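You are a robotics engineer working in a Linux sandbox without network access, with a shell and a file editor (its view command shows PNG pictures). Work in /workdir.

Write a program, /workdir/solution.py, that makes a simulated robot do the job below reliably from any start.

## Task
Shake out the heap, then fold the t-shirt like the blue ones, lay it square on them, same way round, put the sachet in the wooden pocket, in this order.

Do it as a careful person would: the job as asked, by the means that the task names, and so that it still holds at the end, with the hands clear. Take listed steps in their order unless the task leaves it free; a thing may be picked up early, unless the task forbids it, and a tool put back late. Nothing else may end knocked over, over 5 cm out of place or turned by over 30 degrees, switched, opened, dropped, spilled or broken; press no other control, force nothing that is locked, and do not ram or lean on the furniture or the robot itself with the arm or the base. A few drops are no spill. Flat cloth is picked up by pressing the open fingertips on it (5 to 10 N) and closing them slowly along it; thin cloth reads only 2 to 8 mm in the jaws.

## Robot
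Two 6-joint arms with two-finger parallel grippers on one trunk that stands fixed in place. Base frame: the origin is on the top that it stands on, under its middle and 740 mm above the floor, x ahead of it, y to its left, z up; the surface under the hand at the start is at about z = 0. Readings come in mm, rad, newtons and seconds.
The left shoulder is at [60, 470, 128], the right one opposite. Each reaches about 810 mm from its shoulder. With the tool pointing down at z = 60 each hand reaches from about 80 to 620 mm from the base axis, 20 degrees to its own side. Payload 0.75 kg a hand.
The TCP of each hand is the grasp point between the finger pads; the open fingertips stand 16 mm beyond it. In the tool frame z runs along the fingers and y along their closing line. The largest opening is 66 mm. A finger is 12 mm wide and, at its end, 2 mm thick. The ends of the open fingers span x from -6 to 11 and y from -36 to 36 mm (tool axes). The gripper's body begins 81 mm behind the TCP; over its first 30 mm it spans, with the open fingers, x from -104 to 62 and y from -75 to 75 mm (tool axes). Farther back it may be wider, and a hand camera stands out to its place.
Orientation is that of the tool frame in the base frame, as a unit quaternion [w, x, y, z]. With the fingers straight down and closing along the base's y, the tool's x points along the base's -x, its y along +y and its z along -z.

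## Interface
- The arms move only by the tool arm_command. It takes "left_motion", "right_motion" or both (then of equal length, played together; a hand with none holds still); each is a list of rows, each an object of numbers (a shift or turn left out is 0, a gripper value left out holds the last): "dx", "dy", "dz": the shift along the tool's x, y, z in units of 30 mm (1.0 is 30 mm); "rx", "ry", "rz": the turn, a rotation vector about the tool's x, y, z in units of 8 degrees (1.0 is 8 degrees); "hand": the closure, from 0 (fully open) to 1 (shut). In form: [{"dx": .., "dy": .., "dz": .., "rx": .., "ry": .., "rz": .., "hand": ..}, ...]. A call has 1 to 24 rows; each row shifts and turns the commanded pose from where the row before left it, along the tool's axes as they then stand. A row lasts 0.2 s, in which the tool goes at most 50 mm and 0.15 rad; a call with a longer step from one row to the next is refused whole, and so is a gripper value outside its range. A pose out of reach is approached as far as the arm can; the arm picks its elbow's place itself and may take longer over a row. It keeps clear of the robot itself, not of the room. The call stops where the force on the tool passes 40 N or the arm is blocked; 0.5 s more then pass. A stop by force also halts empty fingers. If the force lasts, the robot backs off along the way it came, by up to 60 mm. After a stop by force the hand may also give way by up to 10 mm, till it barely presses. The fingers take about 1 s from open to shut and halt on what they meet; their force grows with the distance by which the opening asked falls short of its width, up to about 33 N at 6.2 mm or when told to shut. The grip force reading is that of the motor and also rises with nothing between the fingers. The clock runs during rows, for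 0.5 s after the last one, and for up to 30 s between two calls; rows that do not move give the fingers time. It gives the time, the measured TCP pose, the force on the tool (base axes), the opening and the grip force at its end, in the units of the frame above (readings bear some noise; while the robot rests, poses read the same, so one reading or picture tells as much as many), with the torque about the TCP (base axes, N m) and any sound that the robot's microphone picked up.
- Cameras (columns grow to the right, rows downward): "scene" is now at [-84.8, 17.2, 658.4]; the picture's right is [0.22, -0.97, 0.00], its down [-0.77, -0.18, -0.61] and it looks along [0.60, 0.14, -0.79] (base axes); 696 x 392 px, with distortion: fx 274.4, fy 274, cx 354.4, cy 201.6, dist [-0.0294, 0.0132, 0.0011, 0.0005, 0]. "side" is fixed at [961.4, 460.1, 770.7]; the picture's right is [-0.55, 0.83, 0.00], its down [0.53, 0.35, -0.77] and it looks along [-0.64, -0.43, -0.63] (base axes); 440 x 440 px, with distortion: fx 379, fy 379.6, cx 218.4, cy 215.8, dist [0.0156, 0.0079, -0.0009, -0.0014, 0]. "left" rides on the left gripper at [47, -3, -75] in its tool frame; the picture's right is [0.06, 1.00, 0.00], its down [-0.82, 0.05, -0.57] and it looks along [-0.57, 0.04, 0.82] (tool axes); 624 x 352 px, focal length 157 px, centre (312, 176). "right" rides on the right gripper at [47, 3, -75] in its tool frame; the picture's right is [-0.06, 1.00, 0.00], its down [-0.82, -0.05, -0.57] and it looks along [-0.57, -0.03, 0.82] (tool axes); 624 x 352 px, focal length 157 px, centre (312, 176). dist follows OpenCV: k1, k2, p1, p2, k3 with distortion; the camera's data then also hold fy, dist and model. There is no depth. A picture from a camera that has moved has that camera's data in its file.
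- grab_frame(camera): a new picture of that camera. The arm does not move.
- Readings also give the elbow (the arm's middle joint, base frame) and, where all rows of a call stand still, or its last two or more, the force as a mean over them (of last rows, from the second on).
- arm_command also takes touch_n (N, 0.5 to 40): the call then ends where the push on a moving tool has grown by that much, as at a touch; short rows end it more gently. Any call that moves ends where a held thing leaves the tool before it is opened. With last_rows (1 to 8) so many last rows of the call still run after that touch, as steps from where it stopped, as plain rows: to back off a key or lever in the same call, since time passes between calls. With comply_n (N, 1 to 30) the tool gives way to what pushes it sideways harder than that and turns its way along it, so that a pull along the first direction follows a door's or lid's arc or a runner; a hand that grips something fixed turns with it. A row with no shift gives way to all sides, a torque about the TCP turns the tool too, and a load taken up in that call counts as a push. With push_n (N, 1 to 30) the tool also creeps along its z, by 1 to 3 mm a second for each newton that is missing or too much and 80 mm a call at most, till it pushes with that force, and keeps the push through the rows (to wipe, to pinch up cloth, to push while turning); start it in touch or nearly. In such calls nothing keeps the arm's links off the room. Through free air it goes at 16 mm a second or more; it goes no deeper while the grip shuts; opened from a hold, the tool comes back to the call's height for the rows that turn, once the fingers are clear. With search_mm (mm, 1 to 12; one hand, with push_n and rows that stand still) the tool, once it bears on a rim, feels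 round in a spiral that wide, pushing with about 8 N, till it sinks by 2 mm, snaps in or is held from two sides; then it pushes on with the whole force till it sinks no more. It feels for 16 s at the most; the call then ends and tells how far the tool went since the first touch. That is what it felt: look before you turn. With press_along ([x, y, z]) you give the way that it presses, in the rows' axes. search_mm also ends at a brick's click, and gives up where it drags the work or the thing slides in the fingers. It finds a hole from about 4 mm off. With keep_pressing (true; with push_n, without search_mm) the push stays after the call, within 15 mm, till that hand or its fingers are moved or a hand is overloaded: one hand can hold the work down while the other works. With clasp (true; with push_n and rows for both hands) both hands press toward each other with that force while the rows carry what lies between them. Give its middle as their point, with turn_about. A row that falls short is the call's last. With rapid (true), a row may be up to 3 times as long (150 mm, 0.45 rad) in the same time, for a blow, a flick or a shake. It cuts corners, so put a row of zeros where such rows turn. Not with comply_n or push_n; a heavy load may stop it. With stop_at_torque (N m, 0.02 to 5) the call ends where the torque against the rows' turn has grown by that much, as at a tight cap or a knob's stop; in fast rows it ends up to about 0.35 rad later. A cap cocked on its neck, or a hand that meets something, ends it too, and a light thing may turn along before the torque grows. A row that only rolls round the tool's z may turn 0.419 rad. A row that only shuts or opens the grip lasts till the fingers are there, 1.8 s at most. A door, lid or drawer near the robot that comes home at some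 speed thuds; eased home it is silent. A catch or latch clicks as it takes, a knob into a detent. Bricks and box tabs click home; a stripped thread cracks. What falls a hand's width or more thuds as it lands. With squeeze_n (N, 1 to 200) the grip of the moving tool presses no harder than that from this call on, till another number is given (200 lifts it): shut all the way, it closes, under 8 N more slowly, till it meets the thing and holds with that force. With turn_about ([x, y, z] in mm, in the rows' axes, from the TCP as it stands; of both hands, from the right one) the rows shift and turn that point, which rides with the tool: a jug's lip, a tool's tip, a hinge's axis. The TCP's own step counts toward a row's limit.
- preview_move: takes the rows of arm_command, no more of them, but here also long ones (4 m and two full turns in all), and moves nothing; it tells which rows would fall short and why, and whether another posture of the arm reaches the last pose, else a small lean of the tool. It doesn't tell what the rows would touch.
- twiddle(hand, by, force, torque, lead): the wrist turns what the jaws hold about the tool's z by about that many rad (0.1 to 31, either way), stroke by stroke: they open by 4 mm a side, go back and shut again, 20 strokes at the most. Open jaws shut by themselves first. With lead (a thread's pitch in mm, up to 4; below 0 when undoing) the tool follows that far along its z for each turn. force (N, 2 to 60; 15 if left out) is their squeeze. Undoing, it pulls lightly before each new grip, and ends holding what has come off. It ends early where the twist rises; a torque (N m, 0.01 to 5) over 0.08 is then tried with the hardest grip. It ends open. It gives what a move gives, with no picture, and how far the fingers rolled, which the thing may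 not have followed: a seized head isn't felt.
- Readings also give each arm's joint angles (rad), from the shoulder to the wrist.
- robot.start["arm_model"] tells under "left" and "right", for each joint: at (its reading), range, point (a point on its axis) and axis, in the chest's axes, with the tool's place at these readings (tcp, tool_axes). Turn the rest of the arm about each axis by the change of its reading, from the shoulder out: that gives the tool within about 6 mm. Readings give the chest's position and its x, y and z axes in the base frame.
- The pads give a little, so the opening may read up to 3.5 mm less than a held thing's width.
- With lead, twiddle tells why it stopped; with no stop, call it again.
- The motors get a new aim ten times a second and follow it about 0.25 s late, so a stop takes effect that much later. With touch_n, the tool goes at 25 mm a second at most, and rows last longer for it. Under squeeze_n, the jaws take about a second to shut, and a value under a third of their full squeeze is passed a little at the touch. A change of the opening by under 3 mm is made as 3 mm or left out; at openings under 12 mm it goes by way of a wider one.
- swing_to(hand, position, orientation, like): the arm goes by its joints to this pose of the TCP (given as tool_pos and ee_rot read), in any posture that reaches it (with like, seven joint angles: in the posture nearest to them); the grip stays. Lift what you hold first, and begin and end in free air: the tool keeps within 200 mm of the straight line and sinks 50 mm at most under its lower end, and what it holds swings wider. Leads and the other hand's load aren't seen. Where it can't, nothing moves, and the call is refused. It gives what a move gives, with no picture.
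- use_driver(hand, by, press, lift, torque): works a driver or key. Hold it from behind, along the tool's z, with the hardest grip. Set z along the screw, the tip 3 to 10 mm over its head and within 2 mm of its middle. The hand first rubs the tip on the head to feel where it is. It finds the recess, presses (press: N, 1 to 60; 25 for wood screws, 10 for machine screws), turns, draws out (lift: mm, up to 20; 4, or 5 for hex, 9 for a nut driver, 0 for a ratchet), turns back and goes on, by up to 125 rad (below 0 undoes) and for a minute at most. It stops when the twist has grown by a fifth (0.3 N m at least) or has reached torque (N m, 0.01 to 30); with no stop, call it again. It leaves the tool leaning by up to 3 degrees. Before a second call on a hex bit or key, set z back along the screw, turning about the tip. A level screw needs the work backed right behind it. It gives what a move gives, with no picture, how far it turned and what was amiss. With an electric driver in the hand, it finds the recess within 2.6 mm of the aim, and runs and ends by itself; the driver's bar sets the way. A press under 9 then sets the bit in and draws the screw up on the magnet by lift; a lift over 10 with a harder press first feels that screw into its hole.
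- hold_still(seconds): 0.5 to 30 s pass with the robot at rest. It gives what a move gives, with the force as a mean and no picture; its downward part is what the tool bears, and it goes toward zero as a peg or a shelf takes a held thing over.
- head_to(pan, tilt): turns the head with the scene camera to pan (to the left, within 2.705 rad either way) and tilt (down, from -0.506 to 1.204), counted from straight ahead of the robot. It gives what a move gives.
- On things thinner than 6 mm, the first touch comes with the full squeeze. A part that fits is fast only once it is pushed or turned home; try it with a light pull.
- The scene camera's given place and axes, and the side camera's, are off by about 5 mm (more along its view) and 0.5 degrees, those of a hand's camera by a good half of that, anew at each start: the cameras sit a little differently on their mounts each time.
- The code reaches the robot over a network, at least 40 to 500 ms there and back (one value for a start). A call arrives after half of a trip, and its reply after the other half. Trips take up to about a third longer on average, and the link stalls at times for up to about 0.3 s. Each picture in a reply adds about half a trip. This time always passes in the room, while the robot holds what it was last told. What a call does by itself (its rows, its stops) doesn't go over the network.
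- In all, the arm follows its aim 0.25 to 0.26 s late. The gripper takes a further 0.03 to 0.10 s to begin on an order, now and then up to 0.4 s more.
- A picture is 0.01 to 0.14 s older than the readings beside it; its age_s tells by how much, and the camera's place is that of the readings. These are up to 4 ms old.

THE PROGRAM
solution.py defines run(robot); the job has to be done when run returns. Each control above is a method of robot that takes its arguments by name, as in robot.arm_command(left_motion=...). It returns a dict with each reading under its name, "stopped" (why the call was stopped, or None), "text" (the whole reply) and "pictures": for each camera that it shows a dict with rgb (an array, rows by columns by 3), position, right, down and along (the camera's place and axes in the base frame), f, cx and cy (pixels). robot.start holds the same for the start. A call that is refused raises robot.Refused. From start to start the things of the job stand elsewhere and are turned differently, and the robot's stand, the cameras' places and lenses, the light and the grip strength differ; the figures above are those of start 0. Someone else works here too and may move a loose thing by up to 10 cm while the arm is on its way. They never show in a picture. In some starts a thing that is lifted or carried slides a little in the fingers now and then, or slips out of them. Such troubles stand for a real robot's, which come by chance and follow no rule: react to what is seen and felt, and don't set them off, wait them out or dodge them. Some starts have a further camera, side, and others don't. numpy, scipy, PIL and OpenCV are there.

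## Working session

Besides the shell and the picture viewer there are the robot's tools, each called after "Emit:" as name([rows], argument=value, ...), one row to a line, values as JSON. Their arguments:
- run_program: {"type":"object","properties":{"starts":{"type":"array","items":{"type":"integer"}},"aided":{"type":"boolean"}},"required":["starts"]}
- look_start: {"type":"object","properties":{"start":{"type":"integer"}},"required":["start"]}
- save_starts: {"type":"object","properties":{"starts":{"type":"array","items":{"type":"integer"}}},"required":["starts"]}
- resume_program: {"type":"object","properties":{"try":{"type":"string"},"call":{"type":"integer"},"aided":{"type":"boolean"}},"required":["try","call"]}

Start 0 reads:
time_s: 0.0
left_tool_pos: [289.1, 205.1, 300.4]
left_ee_rot: [-0.004, 0.0, 1.0, 0.004]
left_force: [-1.3, -0.3, 0.5]
left_torque: [-0.01, 0.0, 0.02]
left_gripper_width: 66.0
left_grip_force: 0.1
left_joint angles: [0.857, 0.009, 0.0, 1.319, 0.0, 1.827, 0.857]
left_elbow: [100.0, 423.0, 428.0]
right_tool_pos: [336.1, -111.3, 236.7]
right_ee_rot: [-0.003, -0.001, 1.0, -0.004]
right_force: [-0.3, -0.2, -0.2]
right_torque: [0.03, -0.01, -0.01]
right_gripper_width: 66.0
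right_grip_force: 0.0
right_joint angles: [0.915, 0.349, 0.0, 1.065, 0.0, 1.738, 0.913]
right_elbow: [156.9, -343.9, 390.1]
chest position: [-0.0, -0.1, 128.0]
chest axes: [[1.0, 0.0004, 0.0], [-0.0004, 1.0, 0.0], [0.0, 0.0, 1.0]]
head pan, tilt: [0.225, 0.911]
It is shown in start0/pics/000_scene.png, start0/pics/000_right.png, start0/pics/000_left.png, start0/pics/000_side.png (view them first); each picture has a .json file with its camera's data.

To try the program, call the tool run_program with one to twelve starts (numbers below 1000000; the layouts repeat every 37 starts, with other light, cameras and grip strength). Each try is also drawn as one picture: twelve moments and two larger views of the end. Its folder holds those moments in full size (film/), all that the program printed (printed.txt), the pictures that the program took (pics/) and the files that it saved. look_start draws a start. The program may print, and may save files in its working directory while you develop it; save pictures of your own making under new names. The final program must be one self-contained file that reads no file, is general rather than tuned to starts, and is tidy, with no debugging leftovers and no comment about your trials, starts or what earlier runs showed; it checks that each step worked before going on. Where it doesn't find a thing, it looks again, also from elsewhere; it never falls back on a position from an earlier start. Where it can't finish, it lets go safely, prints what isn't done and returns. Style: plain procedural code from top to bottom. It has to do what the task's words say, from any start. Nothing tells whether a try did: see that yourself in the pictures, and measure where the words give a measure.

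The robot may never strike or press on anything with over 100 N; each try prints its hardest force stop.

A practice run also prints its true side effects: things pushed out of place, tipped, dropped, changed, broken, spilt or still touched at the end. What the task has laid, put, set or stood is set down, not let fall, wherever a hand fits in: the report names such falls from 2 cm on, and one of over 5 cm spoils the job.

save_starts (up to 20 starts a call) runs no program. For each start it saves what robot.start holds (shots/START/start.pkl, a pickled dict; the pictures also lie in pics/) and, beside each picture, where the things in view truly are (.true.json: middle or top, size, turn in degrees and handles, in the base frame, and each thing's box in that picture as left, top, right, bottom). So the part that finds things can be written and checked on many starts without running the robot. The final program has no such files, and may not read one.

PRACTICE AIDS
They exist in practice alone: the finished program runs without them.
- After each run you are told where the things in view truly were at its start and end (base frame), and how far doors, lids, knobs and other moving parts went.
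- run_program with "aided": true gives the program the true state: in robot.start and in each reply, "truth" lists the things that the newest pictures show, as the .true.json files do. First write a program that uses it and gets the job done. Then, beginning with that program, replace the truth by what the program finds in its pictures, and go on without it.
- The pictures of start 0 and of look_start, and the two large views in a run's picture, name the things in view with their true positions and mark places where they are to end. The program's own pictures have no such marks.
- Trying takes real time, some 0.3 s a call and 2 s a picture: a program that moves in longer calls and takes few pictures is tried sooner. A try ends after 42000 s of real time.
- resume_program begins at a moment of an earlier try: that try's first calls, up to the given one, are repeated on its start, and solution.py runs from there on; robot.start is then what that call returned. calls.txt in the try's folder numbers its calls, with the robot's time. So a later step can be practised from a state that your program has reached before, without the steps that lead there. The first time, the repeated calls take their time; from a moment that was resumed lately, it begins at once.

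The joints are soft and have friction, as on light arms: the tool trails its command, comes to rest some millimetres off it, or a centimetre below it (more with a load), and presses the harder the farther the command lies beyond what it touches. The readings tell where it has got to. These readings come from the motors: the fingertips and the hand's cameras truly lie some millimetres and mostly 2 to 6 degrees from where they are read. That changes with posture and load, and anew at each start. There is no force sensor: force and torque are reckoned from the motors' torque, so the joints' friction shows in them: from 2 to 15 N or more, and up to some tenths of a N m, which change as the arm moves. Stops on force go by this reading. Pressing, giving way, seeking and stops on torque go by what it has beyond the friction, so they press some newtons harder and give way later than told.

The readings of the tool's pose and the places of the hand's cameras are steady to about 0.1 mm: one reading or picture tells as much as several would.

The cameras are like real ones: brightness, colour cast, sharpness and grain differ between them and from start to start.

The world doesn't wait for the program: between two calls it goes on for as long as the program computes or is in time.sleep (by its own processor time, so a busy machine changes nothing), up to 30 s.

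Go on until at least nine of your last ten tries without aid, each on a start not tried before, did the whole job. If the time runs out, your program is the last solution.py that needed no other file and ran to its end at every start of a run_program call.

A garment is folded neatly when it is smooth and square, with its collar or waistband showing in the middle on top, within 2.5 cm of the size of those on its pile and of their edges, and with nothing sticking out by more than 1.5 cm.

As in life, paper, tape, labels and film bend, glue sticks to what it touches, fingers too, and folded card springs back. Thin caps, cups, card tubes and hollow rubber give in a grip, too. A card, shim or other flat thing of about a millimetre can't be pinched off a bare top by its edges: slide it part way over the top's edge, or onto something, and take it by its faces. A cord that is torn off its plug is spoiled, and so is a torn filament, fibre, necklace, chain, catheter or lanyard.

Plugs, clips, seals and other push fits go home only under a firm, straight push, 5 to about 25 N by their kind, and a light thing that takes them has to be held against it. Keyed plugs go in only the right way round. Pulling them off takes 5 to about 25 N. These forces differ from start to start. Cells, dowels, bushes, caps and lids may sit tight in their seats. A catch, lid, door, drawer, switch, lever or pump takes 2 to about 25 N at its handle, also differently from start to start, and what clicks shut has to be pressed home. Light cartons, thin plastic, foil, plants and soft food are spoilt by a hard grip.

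```bash
cd /workdir; ls -laR . | head -50; cat start0/pics/*.json; nproc; free -g; python3 -c "import cv2, scipy, numpy; print(cv2.__version__, scipy.__version__, numpy.__version__)"; pip list 2>/dev/null | head -80
```

```text
.:
total 16
drwxr-xr-x  4 agent agent 4096 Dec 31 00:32 .
drwxr-xr-x 22 root  root  4096 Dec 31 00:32 ..
drwxr-xr-x  2 agent agent 4096 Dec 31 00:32 pics
drwxr-xr-x  3 agent agent 4096 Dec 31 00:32 start0

./pics:
total 8
drwxr-xr-x 2 agent agent 4096 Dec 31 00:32 .
drwxr-xr-x 4 agent agent 4096 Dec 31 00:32 ..

./start0:
total 12
drwxr-xr-x 3 agent agent 4096 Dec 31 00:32 .
drwxr-xr-x 4 agent agent 4096 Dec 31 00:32 ..
drwxr-xr-x 2 agent agent 4096 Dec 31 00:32 pics

./start0/pics:
total 1380
drwxr-xr-x 2 agent agent   4096 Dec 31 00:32 .
drwxr-xr-x 3 agent agent   4096 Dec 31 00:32 ..
-rw-r--r-- 1 agent agent    194 Jan  1  1970 000_left.json
-rw-r--r-- 1 agent agent 344533 Jan  1  1970 000_left.png
-rw-r--r-- 1 agent agent    197 Jan  1  1970 000_right.json
-rw-r--r-- 1 agent agent 317408 Jan  1  1970 000_right.png
-rw-r--r-- 1 agent agent    269 Jan  1  1970 000_scene.json
-rw-r--r-- 1 agent agent 382458 Jan  1  1970 000_scene.png
-rw-r--r-- 1 agent agent    273 Jan  1  1970 000_side.json
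-rw-r--r-- 1 agent agent 333767 Jan  1  1970 000_side.png
{"position": [241.3, 201.4, 375.1], "right": [-0.0603, 0.9981, 0.0082], "down": [0.8212, 0.0449, 0.5688], "along": [0.5674, 0.041, -0.8224], "f": 156.7, "cx": 312.0, "cy": 176.0, "age_s": 0.034}{"position": [288.8, -106.8, 313.0], "right": [0.0583, 0.9983, -0.0112], "down": [0.8201, -0.0414, 0.5708], "along": [0.5693, -0.0425, -0.821], "f": 156.7, "cx": 312.0, "cy": 176.0, "age_s": 0.031}{"position": [-84.8, 17.2, 658.4], "right": [0.2233, -0.9747, 0.0], "down": [-0.77, -0.1764, -0.6132], "along": [0.5977, 0.1369, -0.7899], "f": 274.4, "cx": 354.4, "cy": 201.6, "fy": 274.0, "dist": [-0.0294, 0.0132, 0.0011, 0.0005, 0], "model": "radial", "age_s": 0.04}{"position": [961.4, 460.1, 770.7], "right": [-0.5524, 0.8336, 0.0], "down": [0.5292, 0.3507, -0.7726], "along": [-0.644, -0.4268, -0.6348], "f": 379.0, "cx": 218.4, "cy": 215.8, "fy": 379.6, "dist": [0.0156, 0.0079, -0.0009, -0.0014, 0], "model": "radial", "age_s": 0.087}2
               total        used        free      shared  buff/cache   available
Mem:               3           0           3           0           0           3
Swap:              0           0           0
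4.12.0 1.16.1 2.3.5
```

View /workdir/start0/pics/000_scene.png

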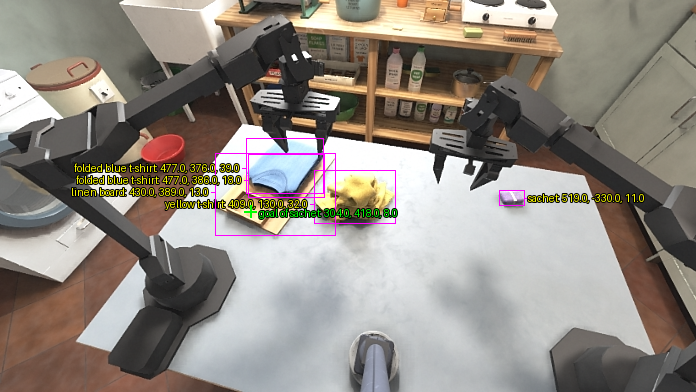

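View /workdir/start0/pics/000_side.png

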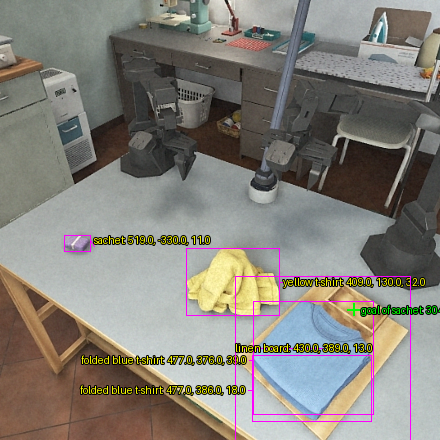

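View /workdir/start0/pics/000_left.png

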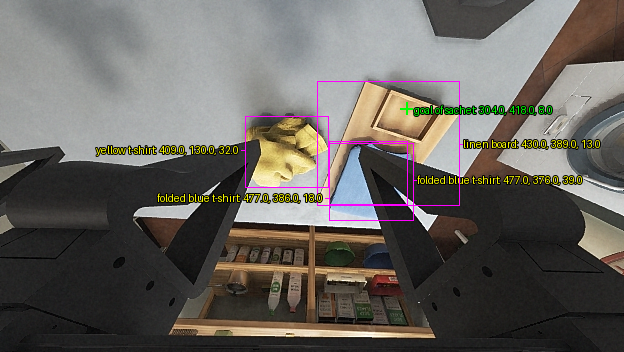

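View /workdir/start0/pics/000_right.png

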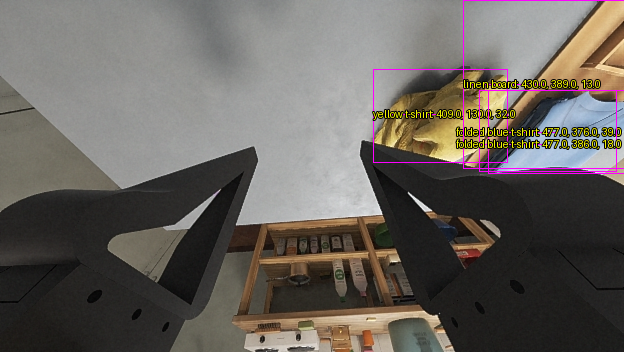

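Emit:
save_starts(starts=[0,1,2,3,4,5,6,7,8,9,10,11,12,13,14,15,16,17,18,19])

```text
shots/0: start.pkl, pics/000_scene.true.json, pics/000_right.true.json, pics/000_left.true.json, pics/000_side.true.json
shots/1: start.pkl, pics/000_scene.true.json, pics/000_right.true.json, pics/000_left.true.json, pics/000_side.true.json
shots/2: start.pkl, pics/000_scene.true.json, pics/000_right.true.json, pics/000_left.true.json, pics/000_side.true.json
shots/3: start.pkl, pics/000_scene.true.json, pics/000_right.true.json, pics/000_left.true.json, pics/000_side.true.json
shots/4: start.pkl, pics/000_scene.true.json, pics/000_right.true.json, pics/000_left.true.json, pics/000_side.true.json
shots/5: start.pkl, pics/000_scene.true.json, pics/000_right.true.json, pics/000_left.true.json, pics/000_side.true.json
shots/6: start.pkl, pics/000_scene.true.json, pics/000_right.true.json, pics/000_left.true.json, pics/000_side.true.json
shots/7: start.pkl, pics/000_scene.true.json, pics/000_right.true.json, pics/000_left.true.json, pics/000_side.true.json
shots/8: start.pkl, pics/000_scene.true.json, pics/000_right.true.json, pics/000_left.true.json, pics/000_side.true.json
shots/9: start.pkl, pics/000_scene.true.json, pics/000_right.true.json, pics/000_left.true.json, pics/000_side.true.json
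shots/10: start.pkl, pics/000_scene.true.json, pics/000_right.true.json, pics/000_left.true.json, pics/000_side.true.json
shots/11: start.pkl, pics/000_scene.true.json, pics/000_right.true.json, pics/000_left.true.json, pics/000_side.true.json
shots/12: start.pkl, pics/000_scene.true.json, pics/000_right.true.json, pics/000_left.true.json, pics/000_side.true.json
shots/13: start.pkl, pics/000_scene.true.json, pics/000_right.true.json, pics/000_left.true.json, pics/000_side.true.json
shots/14: start.pkl, pics/000_scene.true.json, pics/000_right.true.json, pics/000_left.true.json, pics/000_side.true.json
shots/15: start.pkl, pics/000_scene.true.json, pics/000_right.true.json, pics/000_left.true.json, pics/000_side.true.json
shots/16: start.pkl, pics/000_scene.true.json, pics/000_right.true.json, pics/000_left.true.json, pics/000_side.true.json
shots/17: start.pkl, pics/000_scene.true.json, pics/000_right.true.json, pics/000_left.true.json, pics/000_side.true.json
shots/18: start.pkl, pics/000_scene.true.json, pics/000_right.true.json, pics/000_left.true.json, pics/000_side.true.json
shots/19: start.pkl, pics/000_scene.true.json, pics/000_right.true.json, pics/000_left.true.json, pics/000_side.true.json
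```

Emit:
look_start(start=1)

```text
time_s: 0.0
left_tool_pos: [322.9, 146.7, 237.3]
left_ee_rot: [-0.003, 0.0, 1.0, 0.005]
left_force: [0.6, -0.5, 0.1]
left_torque: [-0.03, 0.01, -0.02]
left_gripper_width: 66.0
left_grip_force: 0.1
left_joint angles: [0.888, 0.209, 0.0, 1.267, 0.0, 1.677, 0.887]
left_elbow: [135.9, 376.0, 409.1]
right_tool_pos: [331.9, -123.8, 257.9]
right_ee_rot: [-0.003, -0.001, 1.0, -0.004]
right_force: [0.2, 0.4, 0.0]
right_torque: [-0.03, -0.03, 0.0]
right_gripper_width: 66.0
right_grip_force: 0.0
right_joint angles: [0.904, 0.312, 0.0, 1.049, 0.002, 1.792, 0.902]
right_elbow: [151.9, -353.1, 395.1]
chest position: [0.1, 0.0, 127.9]
chest axes: [[1.0, 0.0004, 0.0], [-0.0004, 1.0, 0.0], [0.0, 0.0, 1.0]]
head pan, tilt: [-0.197, 0.981]
pictures: runs/002_start1/pics/000_scene.png, runs/002_start1/pics/000_right.png, runs/002_start1/pics/000_left.png, runs/002_start1/pics/000_side.png
```

Emit:
save_starts(starts=[20,21,22,23,24,25,26,27,28,29,30,31,32,33,34,35,36])

```text
shots/20: start.pkl, pics/000_scene.true.json, pics/000_right.true.json, pics/000_left.true.json, pics/000_side.true.json
shots/21: start.pkl, pics/000_scene.true.json, pics/000_right.true.json, pics/000_left.true.json, pics/000_side.true.json
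shots/22: start.pkl, pics/000_scene.true.json, pics/000_right.true.json, pics/000_left.true.json, pics/000_side.true.json
shots/23: start.pkl, pics/000_scene.true.json, pics/000_right.true.json, pics/000_left.true.json, pics/000_side.true.json
shots/24: start.pkl, pics/000_scene.true.json, pics/000_right.true.json, pics/000_left.true.json, pics/000_side.true.json
shots/25: start.pkl, pics/000_scene.true.json, pics/000_right.true.json, pics/000_left.true.json, pics/000_side.true.json
shots/26: start.pkl, pics/000_scene.true.json, pics/000_right.true.json, pics/000_left.true.json, pics/000_side.true.json
shots/27: start.pkl, pics/000_scene.true.json, pics/000_right.true.json, pics/000_left.true.json, pics/000_side.true.json
shots/28: start.pkl, pics/000_scene.true.json, pics/000_right.true.json, pics/000_left.true.json, pics/000_side.true.json
shots/29: start.pkl, pics/000_scene.true.json, pics/000_right.true.json, pics/000_left.true.json, pics/000_side.true.json
shots/30: start.pkl, pics/000_scene.true.json, pics/000_right.true.json, pics/000_left.true.json, pics/000_side.true.json
shots/31: start.pkl, pics/000_scene.true.json, pics/000_right.true.json, pics/000_left.true.json, pics/000_side.true.json
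shots/32: start.pkl, pics/000_scene.true.json, pics/000_right.true.json, pics/000_left.true.json, pics/000_side.true.json
shots/33: start.pkl, pics/000_scene.true.json, pics/000_right.true.json, pics/000_left.true.json, pics/000_side.true.json
shots/34: start.pkl, pics/000_scene.true.json, pics/000_right.true.json, pics/000_left.true.json, pics/000_side.true.json
shots/35: start.pkl, pics/000_scene.true.json, pics/000_right.true.json, pics/000_left.true.json, pics/000_side.true.json
shots/36: start.pkl, pics/000_scene.true.json, pics/000_right.true.json, pics/000_left.true.json, pics/000_side.true.json
```

```bash
cd /workdir; cat shots/0/pics/000_scene.true.json; echo; cat shots/1/pics/000_scene.true.json; echo; python3 -c "
import pickle
d=pickle.load(open('shots/0/start.pkl','rb'))
for k,v in d.items():
    if k=='pictures':
        for c,p in v.items(): print(c,{a:(b if a!='rgb' else b.shape) for a,b in p.items()})
    else: print(k,':',v)
"
```

```text
{"time_s": 0.0, "things": [{"name": "yellow t-shirt", "centre": [409.0, 130.0, 32.0], "corners": [[323.0, 195.0, 2.0], [455.0, 17.0, 3.0], [495.0, 57.0, 4.0], [389.0, 255.0, 8.0]], "top_z": 111.0, "own_corners": [[487.0, 116.0, 1.0], [415.0, 125.0, 1.0], [383.0, 237.0, 1.0], [445.0, 42.0, 1.0]], "lies_open": 0.21, "neck": [333.0, 171.0, 5.0], "box": [314, 170, 395, 223]}, {"name": "sachet", "centre": [519.0, -330.0, 11.0], "size": [64.0, 42.0, 22.0], "yaw": -72.0, "tilt": 0, "foot_top_z": [0.0, 22.0], "box": [499, 190, 524, 205]}, {"name": "wooden pocket", "top": [304.0, 418.0, 8.0], "size": [116.0, 68.0], "yaw": 77.0}, {"name": "folded blue t-shirt", "centre": [477.0, 376.0, 39.0], "size": [189.0, 229.0, 21.0], "yaw": 78.0, "tilt": 0, "foot_top_z": [29.0, 50.0], "box": [246, 138, 323, 193]}, {"name": "linen board",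 "centre": [430.0, 389.0, 13.0], "size": [230.0, 340.0, 26.0], "yaw": 77.0, "tilt": 0, "foot_top_z": [0.0, 26.0], "box": [215, 153, 335, 235]}, {"name": "folded blue t-shirt", "centre": [477.0, 386.0, 18.0], "size": [189.0, 229.0, 21.0], "yaw": 77.0, "tilt": 0, "foot_top_z": [6.0, 30.0], "box": [248, 154, 324, 197]}]}
{"time_s": 0.0, "things": [{"name": "yellow t-shirt", "centre": [370.0, 87.0, 32.0], "corners": [[276.0, 142.0, 2.0], [430.0, -19.0, 3.0], [465.0, 26.0, 4.0], [335.0, 210.0, 8.0]], "top_z": 111.0, "own_corners": [[449.0, 83.0, 1.0], [376.0, 83.0, 1.0], [332.0, 191.0, 1.0], [416.0, 5.0, 1.0]], "lies_open": 0.21, "neck": [289.0, 119.0, 5.0], "box": [254, 175, 326, 235]}, {"name": "sachet", "centre": [429.0, -423.0, 11.0], "size": [64.0, 42.0, 22.0], "yaw": 106.0, "tilt": 0, "foot_top_z": [0.0, 22.0], "box": [430, 159, 450, 174]}, {"name": "wooden pocket", "top": [261.0, 388.0, 8.0], "size": [116.0, 68.0], "yaw": 86.0}, {"name": "folded blue t-shirt", "centre": [438.0, 372.0, 39.0], "size": [189.0, 229.0, 21.0], "yaw": 86.0, "tilt": 0, "foot_top_z": [29.0, 50.0], "box": [161, 168, 232, 229]}, {"name": "linen board", "centre": [390.0, 378.0, 13.0], "size": [230.0, 340.0, 26.0], "yaw": 86.0, "tilt": 0, "foot_top_z": [0.0, 26.0], "box": [143, 170, 245, 273]}, {"name": "folded blue t-shirt", "centre": [437.0, 380.0, 18.0], "size": [189.0, 229.0, 21.0], "yaw": 85.0, "tilt": 0, "foot_top_z": [6.0, 30.0], "box": [165, 172, 233, 232]}]}
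stopped : None
text : time_s: 0.0
left_tool_pos: [289.1, 205.1, 300.4]
left_ee_rot: [-0.004, 0.0, 1.0, 0.004]
left_force: [-1.3, -0.3, 0.5]
left_torque: [-0.01, 0.0, 0.02]
left_gripper_width: 66.0
left_grip_force: 0.1
left_joint angles: [0.857, 0.009, 0.0, 1.319, 0.0, 1.827, 0.857]
left_elbow: [100.0, 423.0, 428.0]
right_tool_pos: [336.1, -111.3, 236.7]
right_ee_rot: [-0.003, -0.001, 1.0, -0.004]
right_force: [-0.3, -0.2, -0.2]
right_torque: [0.03, -0.01, -0.01]
right_gripper_width: 66.0
right_grip_force: 0.0
right_joint angles: [0.915, 0.349, 0.0, 1.065, 0.0, 1.738, 0.913]
right_elbow: [156.9, -343.9, 390.1]
chest position: [-0.0, -0.1, 128.0]
chest axes: [[1.0, 0.0004, 0.0], [-0.0004, 1.0, 0.0], [0.0, 0.0, 1.0]]
head pan, tilt: [0.225, 0.911]
time_s : 0.0
left_tool_pos : [289.1, 205.1, 300.4]
left_ee_rot : [-0.004, 0.0, 1.0, 0.004]
left_force : [-1.3, -0.3, 0.5]
left_torque : [-0.01, 0.0, 0.02]
left_gripper_width : 66.0
left_grip_force : 0.1
left_joint angles : [0.857, 0.009, 0.0, 1.319, 0.0, 1.827, 0.857]
left_elbow : [100.0, 423.0, 428.0]
right_tool_pos : [336.1, -111.3, 236.7]
right_ee_rot : [-0.003, -0.001, 1.0, -0.004]
right_force : [-0.3, -0.2, -0.2]
right_torque : [0.03, -0.01, -0.01]
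right_gripper_width : 66.0
right_grip_force : 0.0
right_joint angles : [0.915, 0.349, 0.0, 1.065, 0.0, 1.738, 0.913]
right_elbow : [156.9, -343.9, 390.1]
chest position : [-0.0, -0.1, 128.0]
chest axes : [[1.0, 0.0004, 0.0], [-0.0004, 1.0, 0.0], [0.0, 0.0, 1.0]]
head pan, tilt : [0.225, 0.911]
scene {'position': array([-84.8,  17.2, 658.4]), 'right': array([ 0.2233, -0.9747,  0.    ]), 'down': array([-0.77  , -0.1764, -0.6132]), 'along': array([ 0.5977,  0.1369, -0.7899]), 'f': 274.4, 'cx': 354.4, 'cy': 201.6, 'fy': 274.0, 'dist': array([-0.0294,  0.0132,  0.0011,  0.0005,  0.    ]), 'model': 'radial', 'age_s': 0.04, 'rgb': (392, 696, 3)}
right {'position': array([ 288.8, -106.8,  313. ]), 'right': array([ 0.0583,  0.9983, -0.0112]), 'down': array([ 0.8201, -0.0414,  0.5708]), 'along': array([ 0.5693, -0.0425, -0.821 ]), 'f': 156.7, 'cx': 312.0, 'cy': 176.0, 'age_s': 0.031, 'rgb': (352, 624, 3)}
left {'position': array([241.3, 201.4, 375.1]), 'right': array([-0.0603,  0.9981,  0.0082]), 'down': array([0.8212, 0.0449, 0.5688]), 'along': array([ 0.5674,  0.041 , -0.8224]), 'f': 156.7, 'cx': 312.0, 'cy': 176.0, 'age_s': 0.034, 'rgb': (352, 624, 3)}
side {'position': array([961.4, 460.1, 770.7]), 'right': array([-0.5524,  0.8336,  0.    ]), 'down': array([ 0.5292,  0.3507, -0.7726]), 'along': array([-0.644 , -0.4268, -0.6348]), 'f': 379.0, 'cx': 218.4, 'cy': 215.8, 'fy': 379.6, 'dist': array([ 0.0156,  0.0079, -0.0009, -0.0014,  0.    ]), 'model': 'radial', 'age_s': 0.087, 'rgb': (440, 440, 3)}
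arm_model : {'left': {'at': [0.85765, 0.00785, 0.0, 1.31895, 0.00035, 1.82736, 0.85696], 'range': [[-3.05433, 3.05433], [-1.81514, 1.22173], [0.0, 0.0], [0.03491, 3.10669], [-3.05433, 3.05433], [-1.8326, 2.19911], [-3.05433, 3.05433]], 'point': [[60.0, 470.0, -48.0], [60.0, 470.0, 0.0], [60.0, 470.0, 0.0], [100.5, 423.2, 299.6], [227.5, 276.4, 347.9], [291.0, 203.0, 372.0], [290.1, 204.0, 267.3]], 'axis': [[0.0, 0.0, -1.0], [0.7563, 0.6542, 0.0], [0.0, 0.0, 0.0], [0.7563, 0.6542, 0.0], [-0.6348, 0.7339, -0.2416], [0.7564, 0.6541, -0.0003], [0.0085, -0.0094, 0.9999]], 'slides': [False, False, False, False, False, False, False], 'tcp': [289.3, 204.9, 172.3], 'tool_axes': [[-1.0, 0.0, 0.0077], [0.0001, 1.0, 0.0094], [-0.0077, 0.0094, -0.9999]]}, 'right': {'at': [0.9149, 0.34924, 0.0, 1.065, -0.00052, 1.73887, 0.91246], 'range': [[-3.05433, 3.05433], [-1.81514, 1.22173], [0.0, 0.0], [0.03491, 3.10669], [-3.05433, 3.05433], [-1.8326, 2.19911], [-3.05433, 3.05433]], 'point': [[60.0, -470.0, -48.0], [60.0, -470.0, 0.0], [60.0, -470.0, 0.0], [156.7, -344.3, 261.6], [277.2, -187.7, 292.8], [337.4, -109.5, 308.4], [336.7, -110.4, 203.6]], 'axis': [[0.0, 0.0, 1.0], [-0.7925, 0.6098, 0.0], [0.0, 0.0, 0.0], [-0.7925, 0.6098, 0.0], [0.6024, 0.7828, 0.156], [-0.7925, 0.6099, -0.0005], [-0.0066, -0.0094, -0.9999]], 'slides': [False, False, False, False, False, False, False], 'tcp': [336.2, -111.3, 108.6], 'tool_axes': [[-1.0, -0.0015, 0.0058], [-0.0015, 1.0, -0.0094], [-0.0058, -0.0094, -0.9999]]}}
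```

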